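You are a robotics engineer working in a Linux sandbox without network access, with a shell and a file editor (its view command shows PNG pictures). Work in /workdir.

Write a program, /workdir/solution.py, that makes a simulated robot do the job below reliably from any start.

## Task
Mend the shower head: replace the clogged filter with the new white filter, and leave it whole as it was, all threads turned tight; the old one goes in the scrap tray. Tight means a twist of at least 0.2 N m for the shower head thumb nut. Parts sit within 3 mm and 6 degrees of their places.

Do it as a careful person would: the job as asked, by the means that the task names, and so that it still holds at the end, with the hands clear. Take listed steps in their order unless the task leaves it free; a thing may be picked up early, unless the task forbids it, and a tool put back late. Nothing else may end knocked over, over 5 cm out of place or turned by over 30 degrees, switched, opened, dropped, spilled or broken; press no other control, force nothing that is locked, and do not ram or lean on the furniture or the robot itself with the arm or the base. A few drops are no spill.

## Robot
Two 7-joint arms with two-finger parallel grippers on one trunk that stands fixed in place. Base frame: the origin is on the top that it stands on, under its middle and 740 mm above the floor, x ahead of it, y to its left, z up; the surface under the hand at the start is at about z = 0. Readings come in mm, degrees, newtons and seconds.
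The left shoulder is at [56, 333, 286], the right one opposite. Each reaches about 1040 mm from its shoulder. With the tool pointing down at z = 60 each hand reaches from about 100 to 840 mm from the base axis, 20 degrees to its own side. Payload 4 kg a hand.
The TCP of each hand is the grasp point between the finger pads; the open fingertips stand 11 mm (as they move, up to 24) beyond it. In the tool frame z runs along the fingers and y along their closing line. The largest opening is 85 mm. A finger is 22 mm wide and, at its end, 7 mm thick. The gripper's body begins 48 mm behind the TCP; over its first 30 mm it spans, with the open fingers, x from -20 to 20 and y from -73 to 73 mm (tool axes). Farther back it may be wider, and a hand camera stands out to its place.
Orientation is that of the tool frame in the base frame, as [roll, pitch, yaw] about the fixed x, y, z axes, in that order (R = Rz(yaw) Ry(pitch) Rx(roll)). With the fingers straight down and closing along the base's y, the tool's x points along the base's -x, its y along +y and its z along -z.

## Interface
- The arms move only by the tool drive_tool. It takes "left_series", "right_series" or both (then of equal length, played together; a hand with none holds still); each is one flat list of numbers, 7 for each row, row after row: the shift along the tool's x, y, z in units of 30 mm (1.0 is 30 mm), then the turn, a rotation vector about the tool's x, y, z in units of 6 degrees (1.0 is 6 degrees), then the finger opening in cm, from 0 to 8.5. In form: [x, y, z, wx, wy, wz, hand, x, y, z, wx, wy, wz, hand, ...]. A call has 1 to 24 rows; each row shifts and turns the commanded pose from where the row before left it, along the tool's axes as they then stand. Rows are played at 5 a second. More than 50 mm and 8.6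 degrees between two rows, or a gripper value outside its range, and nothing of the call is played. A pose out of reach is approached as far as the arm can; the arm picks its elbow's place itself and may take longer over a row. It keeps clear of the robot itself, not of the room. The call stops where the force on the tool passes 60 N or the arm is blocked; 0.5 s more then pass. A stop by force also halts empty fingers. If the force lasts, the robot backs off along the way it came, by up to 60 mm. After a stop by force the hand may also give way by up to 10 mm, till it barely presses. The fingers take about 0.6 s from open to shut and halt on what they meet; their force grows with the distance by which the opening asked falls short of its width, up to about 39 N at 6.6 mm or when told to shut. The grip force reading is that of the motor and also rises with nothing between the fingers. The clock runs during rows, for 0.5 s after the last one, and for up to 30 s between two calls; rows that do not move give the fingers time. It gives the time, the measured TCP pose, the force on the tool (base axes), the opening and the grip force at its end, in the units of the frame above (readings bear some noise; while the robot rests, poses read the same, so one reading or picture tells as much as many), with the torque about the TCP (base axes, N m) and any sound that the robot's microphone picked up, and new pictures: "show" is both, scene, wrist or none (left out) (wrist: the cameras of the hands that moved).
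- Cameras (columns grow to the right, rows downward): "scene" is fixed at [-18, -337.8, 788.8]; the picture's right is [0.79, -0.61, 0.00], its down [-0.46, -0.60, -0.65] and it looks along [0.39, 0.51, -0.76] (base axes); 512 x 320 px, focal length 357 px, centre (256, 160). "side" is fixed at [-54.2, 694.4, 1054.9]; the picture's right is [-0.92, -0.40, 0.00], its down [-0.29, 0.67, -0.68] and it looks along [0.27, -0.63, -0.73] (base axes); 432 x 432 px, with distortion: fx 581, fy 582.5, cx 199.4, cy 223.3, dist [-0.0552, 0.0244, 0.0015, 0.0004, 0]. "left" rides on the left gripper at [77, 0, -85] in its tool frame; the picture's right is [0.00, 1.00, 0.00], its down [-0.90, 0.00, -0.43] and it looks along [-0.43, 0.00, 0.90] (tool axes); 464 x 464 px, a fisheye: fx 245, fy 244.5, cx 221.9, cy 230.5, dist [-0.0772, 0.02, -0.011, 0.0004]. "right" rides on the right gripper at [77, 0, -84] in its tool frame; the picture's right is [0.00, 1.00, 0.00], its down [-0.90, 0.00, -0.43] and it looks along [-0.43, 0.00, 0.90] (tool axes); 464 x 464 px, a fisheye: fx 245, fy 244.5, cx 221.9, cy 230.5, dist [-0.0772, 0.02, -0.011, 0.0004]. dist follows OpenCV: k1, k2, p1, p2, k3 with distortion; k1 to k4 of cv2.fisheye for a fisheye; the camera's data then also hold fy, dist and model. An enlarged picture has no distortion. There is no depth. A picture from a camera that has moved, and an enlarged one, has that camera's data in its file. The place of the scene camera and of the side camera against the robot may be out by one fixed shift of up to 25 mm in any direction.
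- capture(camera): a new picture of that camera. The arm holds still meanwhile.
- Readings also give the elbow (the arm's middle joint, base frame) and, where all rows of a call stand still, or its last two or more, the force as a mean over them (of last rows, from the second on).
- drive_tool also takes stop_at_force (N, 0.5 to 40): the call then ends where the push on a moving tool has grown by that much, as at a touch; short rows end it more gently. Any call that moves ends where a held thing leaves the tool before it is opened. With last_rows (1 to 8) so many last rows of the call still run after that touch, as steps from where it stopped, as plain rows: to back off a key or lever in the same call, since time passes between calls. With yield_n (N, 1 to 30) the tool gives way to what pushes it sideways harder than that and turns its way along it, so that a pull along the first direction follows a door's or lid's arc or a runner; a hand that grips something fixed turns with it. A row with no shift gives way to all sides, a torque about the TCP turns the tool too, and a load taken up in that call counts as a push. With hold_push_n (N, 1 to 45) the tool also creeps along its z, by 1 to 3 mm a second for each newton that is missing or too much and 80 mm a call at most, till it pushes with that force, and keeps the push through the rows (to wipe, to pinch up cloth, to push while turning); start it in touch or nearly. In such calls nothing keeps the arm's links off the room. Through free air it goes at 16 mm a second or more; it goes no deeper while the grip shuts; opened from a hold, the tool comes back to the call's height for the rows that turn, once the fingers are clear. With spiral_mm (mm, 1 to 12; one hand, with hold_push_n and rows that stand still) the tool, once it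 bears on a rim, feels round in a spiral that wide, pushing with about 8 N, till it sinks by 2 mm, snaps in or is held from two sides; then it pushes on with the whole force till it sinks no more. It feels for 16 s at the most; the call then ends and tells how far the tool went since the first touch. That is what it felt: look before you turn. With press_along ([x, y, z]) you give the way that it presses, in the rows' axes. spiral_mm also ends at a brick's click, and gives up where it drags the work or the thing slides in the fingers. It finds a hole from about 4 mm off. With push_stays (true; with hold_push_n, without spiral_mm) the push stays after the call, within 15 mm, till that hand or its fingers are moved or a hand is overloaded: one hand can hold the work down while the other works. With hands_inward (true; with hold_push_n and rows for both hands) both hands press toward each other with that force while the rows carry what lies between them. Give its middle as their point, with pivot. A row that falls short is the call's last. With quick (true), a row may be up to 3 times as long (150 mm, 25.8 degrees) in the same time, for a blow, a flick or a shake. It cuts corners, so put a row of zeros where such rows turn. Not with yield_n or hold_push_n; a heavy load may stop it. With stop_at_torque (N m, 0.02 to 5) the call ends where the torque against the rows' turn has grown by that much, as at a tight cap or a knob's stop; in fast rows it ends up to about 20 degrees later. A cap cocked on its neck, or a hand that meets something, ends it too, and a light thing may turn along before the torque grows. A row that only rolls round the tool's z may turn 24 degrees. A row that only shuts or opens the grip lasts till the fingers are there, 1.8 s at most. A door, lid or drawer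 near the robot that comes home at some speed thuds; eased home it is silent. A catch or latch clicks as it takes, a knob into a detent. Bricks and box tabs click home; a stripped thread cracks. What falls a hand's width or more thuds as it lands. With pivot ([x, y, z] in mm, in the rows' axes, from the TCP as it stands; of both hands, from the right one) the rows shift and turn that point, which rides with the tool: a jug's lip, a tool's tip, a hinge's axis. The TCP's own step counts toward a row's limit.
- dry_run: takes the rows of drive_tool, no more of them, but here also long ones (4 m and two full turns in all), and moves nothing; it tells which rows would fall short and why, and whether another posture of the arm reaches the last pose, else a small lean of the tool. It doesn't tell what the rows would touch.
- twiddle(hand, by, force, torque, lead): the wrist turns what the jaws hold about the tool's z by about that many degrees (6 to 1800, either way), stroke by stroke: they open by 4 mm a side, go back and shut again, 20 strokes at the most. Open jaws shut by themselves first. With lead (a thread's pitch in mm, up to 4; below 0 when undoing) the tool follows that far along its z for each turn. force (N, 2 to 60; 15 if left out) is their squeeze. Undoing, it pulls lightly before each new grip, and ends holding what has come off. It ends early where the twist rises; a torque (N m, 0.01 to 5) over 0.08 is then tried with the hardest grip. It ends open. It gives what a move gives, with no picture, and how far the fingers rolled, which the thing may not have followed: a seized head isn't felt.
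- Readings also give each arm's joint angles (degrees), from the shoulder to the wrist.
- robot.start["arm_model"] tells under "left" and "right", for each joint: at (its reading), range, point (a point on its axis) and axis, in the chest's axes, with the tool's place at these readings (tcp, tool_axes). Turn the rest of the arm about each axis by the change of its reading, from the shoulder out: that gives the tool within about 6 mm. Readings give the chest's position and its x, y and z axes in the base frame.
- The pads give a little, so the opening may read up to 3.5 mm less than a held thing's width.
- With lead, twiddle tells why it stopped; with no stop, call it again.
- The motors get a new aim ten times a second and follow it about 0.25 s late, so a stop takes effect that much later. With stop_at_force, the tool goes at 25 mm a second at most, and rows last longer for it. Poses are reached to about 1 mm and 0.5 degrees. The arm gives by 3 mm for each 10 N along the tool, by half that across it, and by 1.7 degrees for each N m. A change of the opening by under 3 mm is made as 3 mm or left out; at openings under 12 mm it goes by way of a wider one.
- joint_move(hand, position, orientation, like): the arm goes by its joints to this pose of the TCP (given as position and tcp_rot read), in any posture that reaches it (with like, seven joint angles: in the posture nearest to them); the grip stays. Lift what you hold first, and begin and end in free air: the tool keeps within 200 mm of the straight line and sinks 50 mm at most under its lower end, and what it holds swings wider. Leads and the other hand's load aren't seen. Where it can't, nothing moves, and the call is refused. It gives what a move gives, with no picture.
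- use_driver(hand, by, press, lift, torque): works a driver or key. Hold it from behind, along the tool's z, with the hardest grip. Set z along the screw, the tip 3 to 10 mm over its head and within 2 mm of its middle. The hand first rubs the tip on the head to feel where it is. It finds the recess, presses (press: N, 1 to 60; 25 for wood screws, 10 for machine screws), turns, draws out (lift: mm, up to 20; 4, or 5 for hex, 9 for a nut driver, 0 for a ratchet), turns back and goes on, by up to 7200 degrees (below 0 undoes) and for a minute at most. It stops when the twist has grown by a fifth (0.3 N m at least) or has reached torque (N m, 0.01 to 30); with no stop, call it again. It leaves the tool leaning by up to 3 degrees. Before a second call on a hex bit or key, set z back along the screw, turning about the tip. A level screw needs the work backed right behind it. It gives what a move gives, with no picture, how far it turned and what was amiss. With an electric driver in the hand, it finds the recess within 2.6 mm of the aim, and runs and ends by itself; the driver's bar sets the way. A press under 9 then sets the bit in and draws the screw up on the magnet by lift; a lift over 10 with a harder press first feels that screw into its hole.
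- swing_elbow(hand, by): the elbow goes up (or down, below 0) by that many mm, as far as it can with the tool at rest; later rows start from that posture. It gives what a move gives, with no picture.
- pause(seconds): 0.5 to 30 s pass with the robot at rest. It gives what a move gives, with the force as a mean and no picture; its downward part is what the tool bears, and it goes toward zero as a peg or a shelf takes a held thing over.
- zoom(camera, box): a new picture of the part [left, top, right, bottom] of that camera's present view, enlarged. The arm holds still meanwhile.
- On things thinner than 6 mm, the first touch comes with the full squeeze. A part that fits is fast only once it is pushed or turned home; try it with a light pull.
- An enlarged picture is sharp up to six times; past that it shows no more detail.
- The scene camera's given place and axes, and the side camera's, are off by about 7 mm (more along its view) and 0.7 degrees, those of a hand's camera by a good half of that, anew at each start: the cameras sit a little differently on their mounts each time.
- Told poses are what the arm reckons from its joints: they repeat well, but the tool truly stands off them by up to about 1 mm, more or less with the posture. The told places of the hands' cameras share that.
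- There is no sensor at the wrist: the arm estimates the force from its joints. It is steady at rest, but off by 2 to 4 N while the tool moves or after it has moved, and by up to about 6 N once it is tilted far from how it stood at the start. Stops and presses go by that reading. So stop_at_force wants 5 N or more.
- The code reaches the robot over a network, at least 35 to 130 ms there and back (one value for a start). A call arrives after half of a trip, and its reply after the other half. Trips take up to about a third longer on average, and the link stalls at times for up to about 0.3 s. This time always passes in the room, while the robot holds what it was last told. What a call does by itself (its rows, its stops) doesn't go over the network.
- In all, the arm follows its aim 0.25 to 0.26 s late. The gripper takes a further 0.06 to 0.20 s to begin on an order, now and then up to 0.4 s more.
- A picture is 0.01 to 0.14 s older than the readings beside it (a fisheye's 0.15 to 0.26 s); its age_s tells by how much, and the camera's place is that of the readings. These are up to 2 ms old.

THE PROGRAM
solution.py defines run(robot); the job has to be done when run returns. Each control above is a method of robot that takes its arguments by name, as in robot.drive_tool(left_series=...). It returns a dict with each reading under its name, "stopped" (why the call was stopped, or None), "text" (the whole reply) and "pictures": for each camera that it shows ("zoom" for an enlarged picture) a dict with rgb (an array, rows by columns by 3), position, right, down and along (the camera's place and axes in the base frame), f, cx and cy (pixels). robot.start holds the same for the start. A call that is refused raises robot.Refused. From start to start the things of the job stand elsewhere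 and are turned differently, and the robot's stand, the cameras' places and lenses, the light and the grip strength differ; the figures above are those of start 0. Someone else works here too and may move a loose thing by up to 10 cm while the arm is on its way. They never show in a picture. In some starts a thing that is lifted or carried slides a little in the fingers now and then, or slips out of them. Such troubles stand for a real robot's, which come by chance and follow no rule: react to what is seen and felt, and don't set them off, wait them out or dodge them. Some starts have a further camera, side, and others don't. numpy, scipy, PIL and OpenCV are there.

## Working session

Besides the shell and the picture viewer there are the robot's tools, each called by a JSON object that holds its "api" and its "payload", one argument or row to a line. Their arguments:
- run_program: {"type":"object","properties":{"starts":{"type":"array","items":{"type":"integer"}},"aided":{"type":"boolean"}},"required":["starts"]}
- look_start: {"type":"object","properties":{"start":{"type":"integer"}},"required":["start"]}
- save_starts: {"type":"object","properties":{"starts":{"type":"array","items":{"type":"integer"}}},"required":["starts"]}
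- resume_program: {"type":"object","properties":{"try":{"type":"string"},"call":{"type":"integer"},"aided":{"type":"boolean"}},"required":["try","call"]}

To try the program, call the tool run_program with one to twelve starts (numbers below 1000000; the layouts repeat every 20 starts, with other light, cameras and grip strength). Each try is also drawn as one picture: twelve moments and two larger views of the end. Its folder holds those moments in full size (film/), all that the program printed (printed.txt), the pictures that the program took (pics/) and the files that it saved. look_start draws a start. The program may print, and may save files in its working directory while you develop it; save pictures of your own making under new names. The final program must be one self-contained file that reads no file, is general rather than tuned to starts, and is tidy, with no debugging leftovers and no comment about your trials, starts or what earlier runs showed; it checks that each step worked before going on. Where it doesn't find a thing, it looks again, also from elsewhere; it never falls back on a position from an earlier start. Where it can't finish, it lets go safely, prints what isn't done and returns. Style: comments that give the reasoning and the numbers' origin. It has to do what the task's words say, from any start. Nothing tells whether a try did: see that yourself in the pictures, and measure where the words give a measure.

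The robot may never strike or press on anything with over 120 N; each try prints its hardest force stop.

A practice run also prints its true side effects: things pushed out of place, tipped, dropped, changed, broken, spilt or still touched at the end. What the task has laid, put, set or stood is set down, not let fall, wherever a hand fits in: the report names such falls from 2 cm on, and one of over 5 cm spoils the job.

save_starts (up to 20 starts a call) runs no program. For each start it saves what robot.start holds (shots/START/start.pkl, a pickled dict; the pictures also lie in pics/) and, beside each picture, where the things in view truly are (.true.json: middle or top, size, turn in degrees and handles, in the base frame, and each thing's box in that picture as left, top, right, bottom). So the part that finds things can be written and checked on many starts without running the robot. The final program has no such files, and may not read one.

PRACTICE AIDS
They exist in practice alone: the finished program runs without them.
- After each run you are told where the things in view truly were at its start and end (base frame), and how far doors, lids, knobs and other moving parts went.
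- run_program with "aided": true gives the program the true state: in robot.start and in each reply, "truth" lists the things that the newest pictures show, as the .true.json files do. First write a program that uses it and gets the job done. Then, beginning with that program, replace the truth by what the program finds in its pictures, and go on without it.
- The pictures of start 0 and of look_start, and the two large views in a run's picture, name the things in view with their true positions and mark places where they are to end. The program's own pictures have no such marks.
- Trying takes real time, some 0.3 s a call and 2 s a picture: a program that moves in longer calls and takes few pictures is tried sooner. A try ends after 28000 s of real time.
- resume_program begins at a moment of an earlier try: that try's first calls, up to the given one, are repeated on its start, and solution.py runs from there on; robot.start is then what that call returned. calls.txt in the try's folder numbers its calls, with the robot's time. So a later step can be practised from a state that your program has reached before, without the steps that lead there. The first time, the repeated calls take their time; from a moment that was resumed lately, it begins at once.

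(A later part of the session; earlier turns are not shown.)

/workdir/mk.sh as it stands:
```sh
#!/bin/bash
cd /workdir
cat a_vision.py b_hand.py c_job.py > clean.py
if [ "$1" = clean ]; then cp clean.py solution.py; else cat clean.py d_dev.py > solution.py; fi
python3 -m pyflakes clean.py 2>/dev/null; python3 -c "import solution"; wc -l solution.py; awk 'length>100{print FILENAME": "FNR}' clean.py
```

```bash
cd /workdir && ./mk.sh clean && wc -l solution.py && sed -n 1,330p solution.py
```

```text
1214 solution.py
1214 solution.py
"""Mend the shower head: swap its clogged filter for the new white one.

The head stands in a holder with its stud upright. On the stud sit, from below,
the filter, the flow limiter, the swirl wheel, the spray face and the thumb nut.
The left hand takes them off, lays the old filter in the scrap tray, builds the
stack up again on the new filter and tightens the nut. Every place comes from
the hand cameras; the constants are only the sizes and colours of the things.

Units: mm, degrees, N and N m, in the base frame.
"""
import contextlib
import itertools
from collections import namedtuple
from functools import partial

import cv2
import numpy as np
from scipy.ndimage import median_filter
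from scipy.optimize import least_squares
from scipy.spatial.transform import Rotation

# ------------------------------------------------------------------ the things
# Sizes and heights are measured on the parts with the calibrated hand camera.
MAT_SIZE, MAT_TOP = np.array([330.0, 780.0]), 9.0
TRAY_SIZE, TRAY_FLOOR, TRAY_RIM = np.array([85.0, 100.0]), 13.0, 31.0
HOLDER_WIDTH, HOLDER_TOP = 70.0, 26.0
PLATE_TOP, STUD_TOP = 61.0, 112.0   # the plate is the body's upper face
THREAD_START = 108.5   # the nut's foot when it rests loose on the stud's lead-in
PITCH = 1.25           # M8, right-handed
JET_RADIUS, JETS = 23.4, 24   # the outer ring of holes in the spray face

# A rim is an edge that the camera can see on a round part: its radius, its level
# from the top face, which stretch of it shows, how many points stand for it, and
# whether it is lighter (1) or darker (-1) outside; 0 is any change of colour.
Rim = namedtuple("Rim", "radius level shows points sign", defaults=("all", 64, 0))
# seat is the height of the part's foot in the whole head. mouth is how far under
# the top face its bore begins. tint is (log R/G, log B/G) less that of the mat,
# which cancels the colour cast of light and camera. under is the rims that it shows
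# upside down, unless both of its ends are alike.
Part = namedtuple("Part", "name width height seat mouth tint rims under", defaults=[None])

BORE = Rim(4.5, -0.75, points=24)
DISC = Rim(20, 0), Rim(20, -12, "near"), BORE
GROOVES = tuple(Rim(radius + 3.2 * k, 0, "all", 24, sign)   # every second one's two edges
                for k in range(4) for radius, sign in ((8, -1), (8.85, 1)))
OLD = Part("clogged filter", 40, 12, 61, 12, (0.37, -0.30), DISC + GROOVES, DISC)
NEW = Part("white filter", 40, 12, 61, 12, (0.15, -0.05), DISC + GROOVES, DISC)
LIMITER = Part("flow limiter", 30, 11, 73, 11, (-0.33, -0.40),
               (Rim(15, 0), Rim(15, -11, "near"), BORE))
WHEEL = Part("swirl wheel", 40, 11, 84, 11, (-0.14, 0.38),
             (Rim(16.5, 0), Rim(16.45, -11.3, "near"), BORE))
CUP = Rim(28, 0, points=96), Rim(28, -40.3, "near")
FACE = Part("spray face", 56, 40, 61, 4, (0.12, 0.02), CUP + (Rim(28, -5, "near"), BORE),
            CUP + (Rim(23.6, -1), Rim(23.2, -34.3, "far"), Rim(5.3, -35, points=24)))
KNURL = Rim(13.26, 0), Rim(13.26, -10.1, "near")
NUT = Part("thumb nut", 27, 14, 101, 14, (0.35, -0.75), KNURL + (Rim(4.3, -0.6, points=12),),
           KNURL + (Rim(5, 4, points=12), Rim(8.4, 4, "near"), Rim(8.5, 0.3, "near")))
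TIP_RIMS = (Rim(2.95, 0, points=16), Rim(3.9, -1.25, "far", 32)) + tuple(
    Rim(3.9, level, "flanks") for level in range(-2, -10, -1))
PLATE_RIMS = (Rim(28, 0, points=96),)
MATT = (OLD, NEW, LIMITER, WHEEL)
SHINY = (FACE, NUT)   # they mirror what is near, so their tint is only a hint


def seated_top(part):
    return part.seat + part.height


# ---------------------------------------------------------------------- vision
def rotation(vector):
    return Rotation.from_rotvec(vector, degrees=True).as_matrix()


def circle(radius, angles, z=0.0):
    return np.stack([radius * np.cos(angles), radius * np.sin(angles), z + 0 * angles], -1)


def plane(centre, half, step):
    """A level grid of points round centre, indexed [x, y]."""
    x, y = (np.arange(-(h // step), h // step + 1) * step for h in np.broadcast_to(half, 2))
    x, y = np.meshgrid(x, y, indexing="ij")
    return np.stack([x, y, 0 * x], -1) + centre


def lookup(image, pixels):
    pixels = pixels.astype(np.float32)
    return cv2.remap(image, pixels[..., 0], pixels[..., 1], cv2.INTER_LINEAR,
                     borderMode=cv2.BORDER_REPLICATE)


def blur(image, sigma):
    return cv2.GaussianBlur(image, (0, 0), sigma)


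class Camera:
    """A camera as it was told, moved by mount: a shift and a turn in its own axes."""

    def __init__(self, told, mount):
        self.told = told
        axes = np.stack([told["right"], told["down"], told["along"]], 1)
        self.eye = told["position"] + axes @ mount[:3]
        self.axes = axes @ rotation(mount[3:])

    def project(self, points):
        told, d = self.told, (np.asarray(points, float) - self.eye) @ self.axes
        if told.get("model") == "fisheye":
            off = np.hypot(d[..., 0], d[..., 1]) + 1e-9
            angle = np.arctan2(off, d[..., 2])
            gain = angle * np.polyval([*told["dist"][::-1], 1], angle ** 2) / off
        else:
            gain = 1 / d[..., 2]
        return np.stack([told["cx"] + told["f"] * d[..., 0] * gain,
                         told["cy"] + told.get("fy", told["f"]) * d[..., 1] * gain], -1)

    def scale(self, point):
        """Pixels per mm at that point."""
        return self.told["f"] / np.linalg.norm(point - self.eye)

    def at_height(self, point, z):
        """The point at height z that the camera sees in the same direction."""
        return self.eye + (point - self.eye) * (z - self.eye[2]) / (point[2] - self.eye[2])


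class View(Camera):
    """A picture as log brightness and two log colour ratios, which shade hardly changes."""

    def __init__(self, picture, mount):
        super().__init__(picture, mount)
        r, g, b = np.moveaxis(np.log(picture["rgb"].astype(np.float32) + 8), -1, 0)
        self.image = np.stack([(r + g + b) / 3, r - g, b - g], -1)

    def sample(self, points):
        return lookup(self.image, self.project(points))

    def covers(self, points):
        """Which points lie in the frame and in the lens's image circle (62 degrees)."""
        pixels, d = self.project(points), points - self.eye
        inside = (pixels > 2) & (pixels < np.array(self.image.shape[1::-1]) - 3)
        return inside.all(-1) & (d @ self.axes[:, 2] > 0.47 * np.linalg.norm(d, axis=-1))


def find_mat(views):
    """The mat's middle, from where its less red colour begins and ends, or None."""
    step, (half_x, half_y) = 5, (MAT_SIZE / 10).astype(int)
    points = plane([400, 100, MAT_TOP], (400, 800), step)   # all that the arms can reach
    score = 0
    for view in views:
        colour = view.sample(points)
        cool = blur(colour[..., 2] / 2 - colour[..., 1], 1)
        seen = cv2.erode(view.covers(points).astype(np.uint8), np.ones((7, 7), np.uint8))
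        gx, gy = (np.clip(g, -0.05, 0.05) * seen for g in np.gradient(cool))
        gx, gy = cv2.blur(gx, (2 * half_y, 1)), cv2.blur(gy, (1, 2 * half_x))
        score = score + (np.roll(gx, half_x, 0) - np.roll(gx, -half_x, 0)
                         + np.roll(gy, half_y, 1) - np.roll(gy, -half_y, 1))
    # A border seen in full adds 0.05, so this asks for about two of them.
    return points.reshape(-1, 3)[score.argmax()] if score.max() > 0.09 else None


def find_tray(view, near, reach, mat_tint):
    """The red tray's middle and the bearing of its short side, or None."""
    points = plane([near[0], near[1], TRAY_RIM], reach, 2)
    tint = view.sample(points)[..., 1:] - mat_tint
    red = (tint[..., 0] > 0.62) & (tint[..., 1] > -0.25) & view.covers(points)
    red = cv2.morphologyEx(red.astype(np.uint8), cv2.MORPH_CLOSE, np.ones((3, 3), np.uint8))
    outlines = cv2.findContours(red, cv2.RETR_EXTERNAL, cv2.CHAIN_APPROX_SIMPLE)[0]
    for outline in sorted(outlines, key=cv2.contourArea, reverse=True)[:2]:
        corners = points[outline[:, 0, 1], outline[:, 0, 0], :2].astype(np.float32)
        middle, size, bearing = cv2.minAreaRect(corners)
        if np.all(abs(np.sort(size) - TRAY_SIZE) < 14):   # seen aslant, a wall adds to it
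            return np.array(middle), bearing + (90 if size[0] > size[1] else 0)
    return None


def likely_places(view, part, level, mat, mat_tint):
    """Where the part's middle may be at that level, by size and colour; the best first."""
    step = 2
    points = plane(mat - [45, 0, 0], MAT_SIZE / 2 + [40, 80], step)   # short of the leaflet
    beyond = (abs(points - mat)[..., :2] - MAT_SIZE / 2).max(-1)
    # The fingers fill the picture from about 30 rows under its middle.
    seen = view.covers(points) & (view.project(points)[..., 1] < view.told["cy"] + 22)
    colour = view.sample(points)
    odd = np.zeros_like(colour)
    for ground in (seen & (beyond < -6), seen & (beyond > 10)):   # the mat and the bench
        odd[ground] = colour[ground] - np.median(colour[ground], 0)
    odd -= cv2.resize(median_filter(odd[::4, ::4], (15, 15, 1)), odd.shape[1::-1])   # broad shade
    odd = np.minimum(np.linalg.norm(odd * [0.5, 1, 1], axis=-1), 0.3)
    miss = np.linalg.norm(colour[..., 1:] - mat_tint - part.tint, axis=-1)
    spread = 0.4 if part in SHINY else 0.3
    score = blur(odd * np.exp(-(miss / spread) ** 2), part.width / 3 / step)
    peaks = (score == cv2.dilate(score, np.ones((15, 15), np.uint8))) & (score > 0.02)
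    return [view.at_height(point, level) for point in points[peaks][np.argsort(-score[peaks])]]


Jets = namedtuple("Jets", "view centre pixels angles phase")


def find_jets(view, near):
    """The ring of dark holes in the spray face, or None."""
    step = 0.2
    points = plane(near, 45, step)
    shade = blur(view.sample(points)[..., 0], 3)
    i, j = np.add(np.nonzero((shade == cv2.erode(shade, np.ones((11, 11))))[12:-12, 12:-12]), 12)
    # A hole is 2.3 mm wide, so 2.2 mm from its middle it is lighter all round.
    di, dj = np.round(circle(11, np.arange(12) * np.pi / 6).T[:2]).astype(int)
    depth = np.sort(shade[i[:, None] + di, j[:, None] + dj], 1)[:, 1] - shade[i, j]
    deepest = [k for k in np.argsort(-depth)[:50] if depth[k] > 0.1]
    if len(deepest) < 9:
        return None
    i, j = i[deepest], j[deepest]
    holes = points[i, j]
    for axis, (a, b) in enumerate(((shade[i - 1, j], shade[i + 1, j]),
                                   (shade[i, j - 1], shade[i, j + 1]))):
        holes[:, axis] += step * (a - b) / (2 * (a + b - 2 * shade[i, j]) + 1e-9)
    # Of the circles through any three holes, take the one with the most evenly spaced holes.
    z = holes[:, 0] + 1j * holes[:, 1]
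    a, b, c = z[np.array(list(itertools.combinations(range(len(z)), 3))).T]
    w = (c - a) / (b - a)
    centres = a + (b - a) * (w - abs(w) ** 2) / (2j * w.imag + 1e-12)
    radii, spokes = abs(centres - a)[:, None], z - centres[:, None]
    on = (abs(abs(spokes) - radii) < 0.5) & (abs(radii / JET_RADIUS - 1) < 0.12)
    even = (on * np.exp(1j * JETS * np.angle(spokes))).sum(1)
    best = abs(even).argmax()
    if abs(even[best]) < 9:
        return None
    middle = np.array([centres[best].real, centres[best].imag, near[2]])
    return Jets(view, middle, view.project(holes[on[best]]), np.angle(spokes[best, on[best]]),
                np.angle(even[best]) / JETS)


def jet_misses(jets, camera, centre, phase, turn):
    """How far, in mm, the holes are seen from a true ring at centre that is turned by turn."""
    spacing = 2 * np.pi / JETS
    angles = np.round((jets.angles - phase) / spacing) * spacing + phase + turn
    pixels = camera.project(circle(JET_RADIUS, angles) + centre)
    return (pixels - jets.pixels).ravel() / camera.scale(jets.centre)


def jets_level(jets):
    """The height of the spray face, from how large its ring of holes looks."""
    return least_squares(lambda x: jet_misses(jets, jets.view, x[:3], jets.phase, x[3]),
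                         np.r_[jets.centre, 0], loss="soft_l1", f_scale=0.3).x[2]


def calibrate(sightings):
    """The camera's true mount and the head's place, so that all sightings of the jets agree.

    Returns them with the remaining error in mm.
    """
    first = sightings[0]

    def errors(x):
        out = [x[:3] / 20, x[3:6] / 2]   # lean slightly toward the mount as told
        centre = np.r_[x[6:8], seated_top(FACE)]
        out += [jet_misses(jets, Camera(jets.view.told, x[:6]), centre, first.phase, x[8])
                for jets in sightings]
        return np.concatenate(out)

    found = least_squares(errors, np.r_[np.zeros(6), first.centre[:2], 0],
                          loss="soft_l1", f_scale=0.3)
    return found.x[:6], found.x[6:8], found.fun.std()


def trace(camera, rims, pose):
    """The rims' visible points on the part, their pixels, outward normals and signs."""
    to_eye = (camera.eye - pose[:3]) @ rotation([pose[3], pose[4], 0])
    bearing, rows = np.arctan2(to_eye[1], to_eye[0]), []
    if to_eye[2] < 0:   # from behind the top face, only the near side of the outer rims shows
        rims = [rim._replace(shows=rim.shows.replace("all", "near"))
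                for rim in rims if rim.radius >= rims[0].radius]
    for k, rim in enumerate(rims):
        around = (np.arange(rim.points) + 0.38 * k) * 2 * np.pi / rim.points
        flank = np.arccos(min(1.0, rim.radius / np.hypot(*to_eye[:2])))   # the outline's edge
        off = abs((around + np.pi) % (2 * np.pi) - np.pi)
        around = {"all": around, "near": around[off < flank - 0.1], "far": around[off > flank],
                  "flanks": np.array([-flank, flank])}[rim.shows] + bearing
        outward = circle(1, around)
        along = np.cross([0, 0, 1], outward) if rim.shows != "flanks" else 0 * outward + [0, 0, 1]
        rows.append(np.c_[circle(rim.radius, around, rim.level), outward, along,
                          np.full(len(around), rim.sign)])
    points, outward, along, signs = np.split(np.concatenate(rows), [3, 6, 9], axis=1)
    pixels = camera.project(posed(points, pose))
    normals = (camera.project(posed(points + 0.1 * along, pose)) - pixels)[:, ::-1] * [-1, 1]
    outside = camera.project(posed(points + 0.1 * outward, pose)) - pixels
    normals *= (np.sign((outside * normals).sum(1)) / np.linalg.norm(normals, axis=1))[:, None]
    return points, pixels, normals, signs[:, 0]


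def posed(points, pose):
    """pose is the top face's middle and the part's tilt about x and y."""
    return points @ rotation([pose[3], pose[4], 0]).T + pose[:3]


def contrast(image, pixels, across, signs):
    step = lookup(image, pixels + across) - lookup(image, pixels - across)
    weights = np.float32([1.2, 1.6, 1.6])   # colour counts more, as shadows have little of it
    return np.where(signs == 0, np.linalg.norm(step * weights, axis=-1),
                    np.maximum(1.7 * signs * step[..., 0], 0))


def search_rims(view, rims, guesses, reach):
    """The pose where the rims lie on the most contrast, within a level shift of a guess.

    A guess is a pose, or only the place of an upright part.
    """
    image, best, best_score = blur(view.image, 1.5), None, -1
    # Within a tile of 10 mm the outline only shifts, so it is traced once a tile.
    tiles = plane(0, reach, 10).reshape(-1, 3)
    for guess, tile in itertools.product(np.atleast_2d(guesses), tiles):
        top, tilt = guess[:3] + tile, np.r_[guess, 0, 0][3:5]
        _, pixels, normals, signs = trace(view, rims, np.r_[top, tilt])
        places = plane(top, min(reach, 5), 2 / view.scale(top)).reshape(-1, 3)
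        shifts = view.project(places) - view.project(top)
        # The logarithm lets many faint edges outweigh a few strong ones.
        scores = np.log1p(contrast(image, pixels + shifts[:, None], 2 * normals, signs) / 0.06)
        scores = scores.mean(1)
        if scores.max() > best_score:
            best, best_score = np.r_[places[scores.argmax()], tilt], scores.max()
    return best


Fit = namedtuple("Fit", "pose support lead")


def fit_rims(view, rims, start, firm=0.1):
    """Refine a pose by pulling the rims onto the nearest edges.

    firm ties height and tilt to where they began. support is the share of the rims'
    points that found their edge, and lead by how many they outnumber the rest.
    """
    image = blur(view.image, 1.0)
```

```bash
cd /workdir && sed -n 330,760p solution.py
```

```text
    image = blur(view.image, 1.0)
    pose, ties = start, np.array([0.1, 0.1, firm, 1.5 * firm, 1.5 * firm])
    for window in (5, 4, 3, 3):   # pixels to either side
        points, pixels, normals, signs = trace(view, rims, pose)
        offsets = np.arange(-window, window + 0.1, 0.25)
        profile = contrast(image, pixels + offsets[:, None, None] * normals, 1.2 * normals, signs)
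        peak, strength = offsets[profile.argmax(0)], profile.max(0)
        found = (abs(peak) < window) & (strength > 0.05)   # the grain stays under 0.05
        edges, weights = pixels + peak[:, None] * normals, found * np.minimum(strength / 0.15, 1)

        def misses(x):
            return ((view.project(posed(points, x)) - edges) * normals).sum(1)

        pose = least_squares(lambda x: np.r_[weights * misses(x), ties * (x - start)],
                             pose, loss="cauchy", f_scale=0.8).x
    found &= abs(misses(pose)) < max(1.2, 0.25 * view.scale(pose[:3]))
    return Fit(pose, found.mean(), found.sum() - (~found).sum())


def match(view, rims, guesses, reach, firm=0.1):
    return fit_rims(view, rims, search_rims(view, rims, guesses, reach), firm)


def with_flanks(rims):
    """These rims and the straight outline between the first two: most of a lying part's."""
    return rims + tuple(Rim(rims[0].radius, level, "flanks")
                        for level in np.arange(rims[1].level + 1, -1, 1.5))


def middle_of(part, pose):
    return posed(np.array([0, 0, -part.height / 2]), pose)


def rough_rests(view, part, foot):
    """Fits of the part's bare outline near foot: standing, leaning, leaning far and lying.

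    One view can't tell a lean toward the camera from one away, so each kind gets its fit.
    """
    for tilts in ((0,), (15, 30), (45, 60), (75, 90)):
        poses = []
        for tilt in tilts:
            sin, cos = np.sin(np.radians(tilt)), np.cos(np.radians(tilt))
            middle = foot + [0, 0, (part.width * sin + part.height * cos) / 2]
            for turn in circle(tilt, np.linspace(0, 2 * np.pi, int(35 * sin) + 1, endpoint=False)):
                poses.append(np.r_[middle + rotation(turn)[:, 2] * part.height / 2, turn[:2]])
        yield match(view, with_flanks(part.rims[:2]), poses, 0.4 * part.width, firm=3)


def fine_rest(views, part, roughs):
    """The fit that close views bear out best, and which way the part's top then faces."""
    ends = [(part.rims, 1)] + ([(part.under, -1)] if part.under else [])
    trials = []
    for (rims, end), fit in itertools.product(ends, roughs):
        fits = []
        for view in views:
            fit = match(view, with_flanks(rims), [fit.pose], 5)
            fits.append(fit)
        _, supports, leads = zip(*fits)
        up = end * rotation([*fit.pose[3:], 0])[:, 2]
        trials.append((Fit(fit.pose, np.mean(supports), sum(leads)), up))
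    return max(trials, key=lambda trial: trial[0].lead)


def has_colour(view, part, pose, mat_tint, among=MATT):
    """False if the part is among these and the top face there looks more like another of them."""
    if part not in among:
        return True
    angles = np.linspace(0, 2 * np.pi, 40, endpoint=False)
    rings = [circle(r, angles) for r in np.linspace(6.5, min(part.rims[0].radius, 17) - 1.5, 5)]
    tint = np.median(view.sample(posed(np.stack(rings), pose)), (0, 1))[1:] - mat_tint
    return part is min(among, key=lambda other: np.linalg.norm(tint - other.tint))


# ---------------------------------------------------------------------- motion
class Mishap(Exception):
    """A step went wrong; another attempt may mend it."""


def tool_axes(yaw, pitch=0.0):
    """At 0 the fingers point down, with the camera on the far side; pitch raises that side."""
    return rotation([0, 0, yaw]) @ rotation([0, -pitch, 0]) @ np.diag([1.0, -1.0, -1.0])


def in_range(yaw, middle=-45.0):
    """The same yaw within half a turn of middle; the left wrist's range is about -220 to 130."""
    return middle + (yaw - middle + 180) % 360 - 180


def fingertips(opening):
    """How far the tips stand beyond the TCP: 11 mm when open, 24 when shut, on an arc."""
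    return np.sqrt(57.5 ** 2 - (opening / 2 - 5.5) ** 2) - 33


def clearance(obstacles, tcp, axes, width):
    """The least gap, or below 0 the deepest overlap, between the obstacles' points and the
    hand when it is opened round that width."""
    jaw = width / 2 + 9
    boxes = np.array([[[-11, -jaw - 12, 0], [11, jaw + 12, fingertips(width)]],   # the fingers
                      [[-20, -jaw - 28, -48], [20, jaw + 28, 0]],                 # their links
                      [[-20, -73, -78], [20, 73, -48]],                           # the body
                      [[-45, -50, -320], [45, 50, -78]],                          # the wrist
                      [[0, -30, -120], [105, 30, -60]]])                          # the camera
    points = (obstacles - tcp) @ axes
    gaps = np.maximum(boxes[:, :1] - points, points - boxes[:, 1:])
    return (np.linalg.norm(np.maximum(gaps, 0), axis=-1) + np.minimum(gaps.max(-1), 0)).min()


class Hand:
    """One arm. It keeps the commanded pose (aim), since each row is a step from there."""

    def __init__(self, robot, side):
        self.robot, self.side, self.opening = robot, side, 85.0
        self.read(robot.start, anew=True)
        self.first = robot.start["pictures"][side], self.at, self.axes

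    def read(self, reply, anew=False):
        self.angles = reply[self.side + "_tcp_rot"]
        self.at = np.array(reply[self.side + "_position"], float)
        self.axes = Rotation.from_euler("xyz", self.angles, degrees=True).as_matrix()
        self.width = reply[self.side + "_width"]
        self.twist = reply[self.side + "_moment"][2]
        self.joints = reply[self.side + "_joint angles"]
        if anew:
            self.aim_here()

    def aim_here(self):
        """After a stop or a move of the robot's own, the rows go on from where the hand is."""
        self.aim, self.aim_axes = self.at, self.axes
        self.pitch = -10 * round(self.angles[1] / 10)
        # The last joint tells which way round the wrist is wound; at 0 the yaw is about -30.
        self.yaw = in_range(self.angles[2], middle=-30 - self.joints[6])

    def camera(self, mount):
        """The hand's camera where it is now."""
        picture, at, axes = self.first
        turn = self.axes @ axes.T
        told = {name: turn @ picture[name] for name in ("right", "down", "along")}
        told["position"] = self.at + turn @ (picture["position"] - at)
        return Camera({**picture, **told}, mount)

    def rows(self, goal, axes, count):
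        turn = Rotation.from_matrix(self.aim_axes.T @ axes).as_rotvec(degrees=True) / count
        rows = []
        for point in np.linspace(self.aim, goal, count + 1)[1:].round(1):   # as the robot rounds
            shift = self.aim_axes.T @ (point - self.aim)
            rows.append([*shift / 30, *turn / 6, self.opening / 10])
            self.aim, self.aim_axes = point, self.aim_axes @ rotation(turn)
        return rows

    def line(self, goal, step=30, yaw=None, pitch=None):
        """Rows straight to goal, which also take out any stray lean of the tool."""
        self.yaw = self.yaw if yaw is None else yaw
        self.pitch = self.pitch if pitch is None else pitch
        axes = tool_axes(self.yaw, self.pitch)
        turn = np.degrees(Rotation.from_matrix(self.aim_axes.T @ axes).magnitude())
        return self.rows(goal, axes, int(max(np.linalg.norm(goal - self.aim) / step, turn / 7)) + 1)

    def roll(self, yaw, rise=0.0, step=24):
        """Rows about the tool's own axis, in strides short enough to know the way round."""
        count, rows = int(np.ceil(abs(yaw - self.yaw) / step - 1e-6)), []
        turn = rotation([0, 0, (self.yaw - yaw) / max(count, 1)])
        for goal in np.linspace(self.aim, self.aim + [0, 0, rise], count + 1)[1:]:
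            rows += self.rows(goal, self.aim_axes @ turn, 1)
        self.yaw = yaw
        return rows

    def fingers(self, opening):
        self.opening = min(opening, 85.0)
        return self.wait()

    def wait(self, count=1):
        return [[0, 0, 0, 0, 0, 0, self.opening / 10]] * count

    def play(self, rows, **guard):
        """Returns why the rows were cut short, or None."""
        for first in range(0, len(rows), 24):
            series = [float(number) for row in rows[first:first + 24] for number in row]
            reply = self.robot.drive_tool(**{self.side + "_series": series}, **guard)
            self.read(reply, anew=bool(reply["stopped"]))
            if reply["stopped"]:
                return reply["stopped"]
        return None

    def do(self, rows, **guard):
        """Play rows that nothing should stop; a last still row lets the picture catch up."""
        stopped = self.play(rows + self.wait(), **guard)
        if stopped:
            raise Mishap(stopped)

    def go(self, rows, **guard):
        """Play rows that end in free air, and check that the hand got there."""
        self.do(rows, **guard)
        if np.linalg.norm(self.at - self.aim) > 5:
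            self.aim_here()
            raise Mishap("the hand did not get there")
        # Rounding lets the reckoned aim creep off the robot's own, while the measured pose
        # scatters about it; halfway between them is the better guess.
        self.aim = (self.aim + self.at) / 2
        self.aim_axes = Rotation.from_matrix([self.aim_axes, self.axes]).mean().as_matrix()

    def move(self, goal, step=30):
        """Straight to goal; on the way down the hand is slow and stops at what it meets."""
        guard = {"stop_at_force": 20} if goal[2] < self.aim[2] - 3 else {}
        self.go(self.line(goal, step), **guard)

    def move_to_level(self, z, step=30):
        self.move(np.r_[self.aim[:2], z], step)

    def settle(self, goal):
        """Take out the millimetre by which the arm misses its aim."""
        for _ in range(3):
            if np.linalg.norm((goal - self.at)[:2]) < 0.35 and abs(goal[2] - self.at[2]) < 0.7:
                break
            self.move(self.aim + goal - self.at)

    def press(self, z, step=2.0, give=2.0):
        """Go down to z, or till the hand lags its aim by give.

        The arm yields 1 mm to about 3 N, so the lag feels a touch far better than the
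        force estimate does, and the step bounds the force.
        """
        while self.at[2] > z + 0.4 and self.at[2] - self.aim[2] < give:
            self.do(self.line(self.aim - [0, 0, min(step, self.at[2] - z + 0.3)]))


# ------------------------------------------------------------------------- job
ATTEMPTS = 6     # at each step
TRAVEL = 175.0   # at this height of the TCP any held part clears the head, however far it slides
SURVEY = 330.0   # from here the hand camera sees the whole mat
SHOULDER = np.array([56.0, 333.0])   # the left one; the right one is opposite
FOLDED, STRETCHED = 240.0, 690.0   # how near and far from it the elbow lets the wrist go, low down
NUT_YAWS = (-150.0, 90.0)   # the wrist's free range over the head
TRIAL_LIFT = 8.0   # about half the depth of the holder's socket
STROKE = PITCH * 240 / 360  # the nut's way in one such stroke
# Yaw and pitch in which a toppled part is taken and left: a quarter turn apart, and as far
# as the camera and the wrist can dip toward the mat.
TIPPING = (-90.0, -30.0), (-90.0, 60.0)


def grasp_height(part, foot):
    """The TCP's height with the tips 2 mm over the part's foot, or 18 mm down a tall one."""
    return foot + max(2, part.height - 18) + fingertips(part.width)


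def in_reach(place, stance=(0, 0)):
    """Whether the fingertips get down there at that yaw and pitch; the wrist is 320 mm back."""
    wrist = place[:2] - 320 * tool_axes(*stance)[:2, 2]
    return FOLDED < np.linalg.norm(wrist - SHOULDER) < STRETCHED


def pinch_place(centre, width, axes):
    """The TCP's place with the fingers' ends, at their lower corner, 9 mm under centre."""
    end = axes @ [-16 * axes[2, 0], 0, fingertips(width)]
    return np.r_[centre[:2], max(centre[2] - 9, MAT_TOP + 3)] - end


def pinch_room(obstacles, centre, width, stance):
    axes = tool_axes(*stance)
    return clearance(obstacles, pinch_place(centre, width, axes), axes, width)


def plain_grip(part, middle, up, obstacles):
    """How to move a fallen part from above so that its axis comes to lie across x.

    Returns the width to pinch, and the yaw and pitch in which to take it and to leave it.
    """
    lying, bearing, grips = abs(up[2]) < 0.7, np.degrees(np.arctan2(up[1], up[0])), []
    for turn, pitch in itertools.product(range(0, 360, 90 if lying else 30), (0, -30, 30)):
        by_ends, take = lying and turn % 180, (in_range(bearing + turn), pitch)
        width, leave = (part.height, (0, 0)) if by_ends else (part.width, (-90, pitch))
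        # After reach, room counts most; then an upright hand, a grip square to the lean and
        # the middle of the wrist's range.
        merit = (min(pinch_room(obstacles, middle, width, take), 10) - abs(pitch) / 10
                 - 2 * abs(np.sin(np.radians(turn))) - (abs(take[0] + 45) / 140) ** 8)
        grips.append((in_reach(middle, take), merit, width, take, leave))
    return max(grips)[2:]


def column(xy, radius, top):
    """Points on an upright cylinder's side."""
    angles = np.linspace(0, 2 * np.pi, int(radius) + 4, endpoint=False)
    return np.concatenate([circle(radius, angles, z) + [*xy, 0] for z in np.arange(top, 0, -10)])


class Job:
    def __init__(self, robot):
        self.robot, self.hand = robot, Hand(robot, "left")
        self.mount = np.zeros(6)
        self.mat = self.mat_tint = self.head = self.tray = self.posture = None
        self.places = {}   # the middle of each part's top face where it was last at rest
        self.blocked = []  # spots where setting a part down has failed
        self.held = None   # the part in the fingers
        self.hold = None   # the middle of its top face from the TCP, in the tool's axes

    def steps(self):
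        yield "find the head, the tray and the white filter", self.prepare
        for part in (NUT, FACE, WHEEL, LIMITER):
            yield f"take off the {part.name}", partial(self.bring, part, self.park)
        yield "lay the clogged filter in the scrap tray", partial(self.bring, OLD, self.scrap)
        for part in (NEW, LIMITER, WHEEL, FACE):
            yield f"put on the {part.name}", partial(self.bring, part, self.stack)
        yield "screw the thumb nut tight", partial(self.bring, NUT, self.fasten)
        yield "check the head and the tray", self.review

    # ---- looking

    def capture(self, side="left"):
        mount = self.mount if side == "left" else np.zeros(6)
        return View(self.robot.capture(camera=side)["pictures"][side], mount)

    def look(self, points, radius):
        """An enlarged picture of everything within radius of these points."""
        camera = self.hand.camera(self.mount)
        ring = circle(radius, np.arange(12) * np.pi / 6)
        pixels = camera.project(np.atleast_2d(points)[:, None] + ring).reshape(-1, 2)
        size = camera.told["rgb"].shape[0]
        side = int(min(np.ptp(pixels, axis=0).max() + 2, size))
        left, top = np.clip((pixels.min(0) + pixels.max(0) - side) / 2, 0, size - side)
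        box = [int(left), int(top), int(left) + side, int(top) + side]
        return View(self.robot.zoom(camera="left", box=box)["pictures"]["zoom"], self.mount)

    def see(self, part, tops, reach, least=0.55):
        """The part's pose if its top face is within reach of one of these places, else None."""
        tops = np.atleast_2d(tops)
        view = self.look(np.r_[tops, tops - [0, 0, part.height]], part.width / 2 + reach + 4)
        pose, support, _ = match(view, part.rims, tops, reach)
        # A true fit finds over 0.6 of its edges even with the stud and fingers in the way.
        # Between the fingers a sheen washes the colour out, but there the part is known.
        known = part is self.held or has_colour(view, part, pose, self.mat_tint)
        return pose if support > least and known else None

    def along_stud(self, lowest, highest):
        return [np.r_[self.head, z] for z in np.arange(lowest, highest + 1, 2)]

    def body_is_down(self):
        """Whether the body has stayed in its holder and not come up with the filter."""
        tops = self.along_stud(PLATE_TOP, PLATE_TOP + 14)
        return match(self.look(tops, 34), PLATE_RIMS, tops, 1.5).pose[2] < PLATE_TOP + 3

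    def nut_is_free(self):
        """Whether the lifted nut is seen over the stud's tip.

        A nut on its thread either slides in the fingers or takes the whole head along, so
        the tip's height is judged from the spray face.
        """
        foot = self.inspect()[2] - NUT.height
        halfway = np.r_[self.head, seated_top(FACE) + TRIAL_LIFT / 2]
        jets = find_jets(self.look(halfway, 40), halfway)
        return jets is not None and foot - jets_level(jets) > STUD_TOP - seated_top(FACE) + 0.5

    def on_stud(self, top):
        return np.linalg.norm(top[:2] - self.head) < 5 and top[2] > PLATE_TOP

    def surveys(self):
        """Wide pictures from several sides, so that nothing stays hidden behind the head."""
        for x, y in ((-30, -60), (-30, -260), (-30, 160), (70, 0), (-120, -100)):
            self.take_posture()
            self.travel(self.mat[:2] + [x, y], z=SURVEY)
            yield self.capture()

    def guesses(self, part):
        """Where to look for a part, the likeliest first, and how far round."""
        on_stud = self.along_stud(seated_top(part), STUD_TOP + part.mouth), 3
        last = self.places.get(part)
        if last is not None:
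            yield on_stud if self.on_stud(last) else ([last], 15)
        level = MAT_TOP + part.height / 2
        others = [top - [0, 0, other.height / 2] for other, top in self.places.items()
                  if other is not part] + [np.r_[self.head, PLATE_TOP]]
        for view in self.surveys():
            taken = np.array([view.at_height(middle, level) for middle in others])
            free = [middle for middle in likely_places(view, part, level, self.mat, self.mat_tint)
                    if np.linalg.norm(taken - middle, axis=1).min() > 20]
            for middle in free[:3]:
                yield [middle + [0, 0, part.height / 2]], max(15, 0.4 * part.width)
            yield on_stud

    def locate(self, part):
        """Find the part and end with the hand over it; returns the middle of its top face."""
        for tops, reach in self.guesses(part):
            self.look_down_on(tops[0])
            pose = self.see(part, tops, reach)
            if pose is not None:
                self.places[part] = pose[:3]
                return pose[:3]
        raise Mishap(f"the {part.name} is not to be seen")

    def locate_tray(self):
        """Look afresh, since it is loose: from near its last place first, then from above."""
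        def views():
            if self.tray is not None:
                self.travel(self.tray[0] - [45, 0])   # so that the fingers hide none of it
                yield self.capture()
            yield from self.surveys()

        for view in views():
            tray = find_tray(view, self.mat, MAT_SIZE / 2 + 100, self.mat_tint)
            if tray is not None:
                self.tray = tray
                return
        raise Mishap("the scrap tray is not to be seen")

    def prepare(self):
        right = Hand(self.robot, "right")
        views = [View(self.robot.start["pictures"][side], self.mount) for side in ("left", "right")]
        for _ in range(3):
            self.mat = find_mat(views)
            if self.mat is not None:
                break
            for hand in (self.hand, right):
                hand.move(hand.aim + [0, 0, 60])
            views = [self.capture(side) for side in ("left", "right")]
        else:
            raise Mishap("the work mat is not to be seen")

        # The right hand swings about its shoulder to beyond the mat's end, out of the way.
        aside = np.array([450, self.mat[1] - 500, 350])
        old, new = (complex(*(point[:2] - SHOULDER * [1, -1])) for point in (right.aim, aside))
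        right.do(right.line(aside, yaw=right.yaw + np.angle(new / old, deg=True)))
        self.find_head()
        self.places = {part: np.r_[self.head, seated_top(part)]
                       for part in (OLD, LIMITER, WHEEL, FACE, NUT)}
        self.locate_tray()
        self.locate(NEW)   # nothing comes apart before the new filter is known to be there

    def find_head(self):
        """Find the brass nut amid the ring of jets, and calibrate the camera on that ring."""
        for view in self.surveys():
            points = plane(self.mat, MAT_SIZE / 2 - 20, 10)
            self.mat_tint = np.median(view.sample(points)[view.covers(points)], 0)[1:]
            nuts, faces = (likely_places(view, part, seated_top(FACE), self.mat, self.mat_tint)
```

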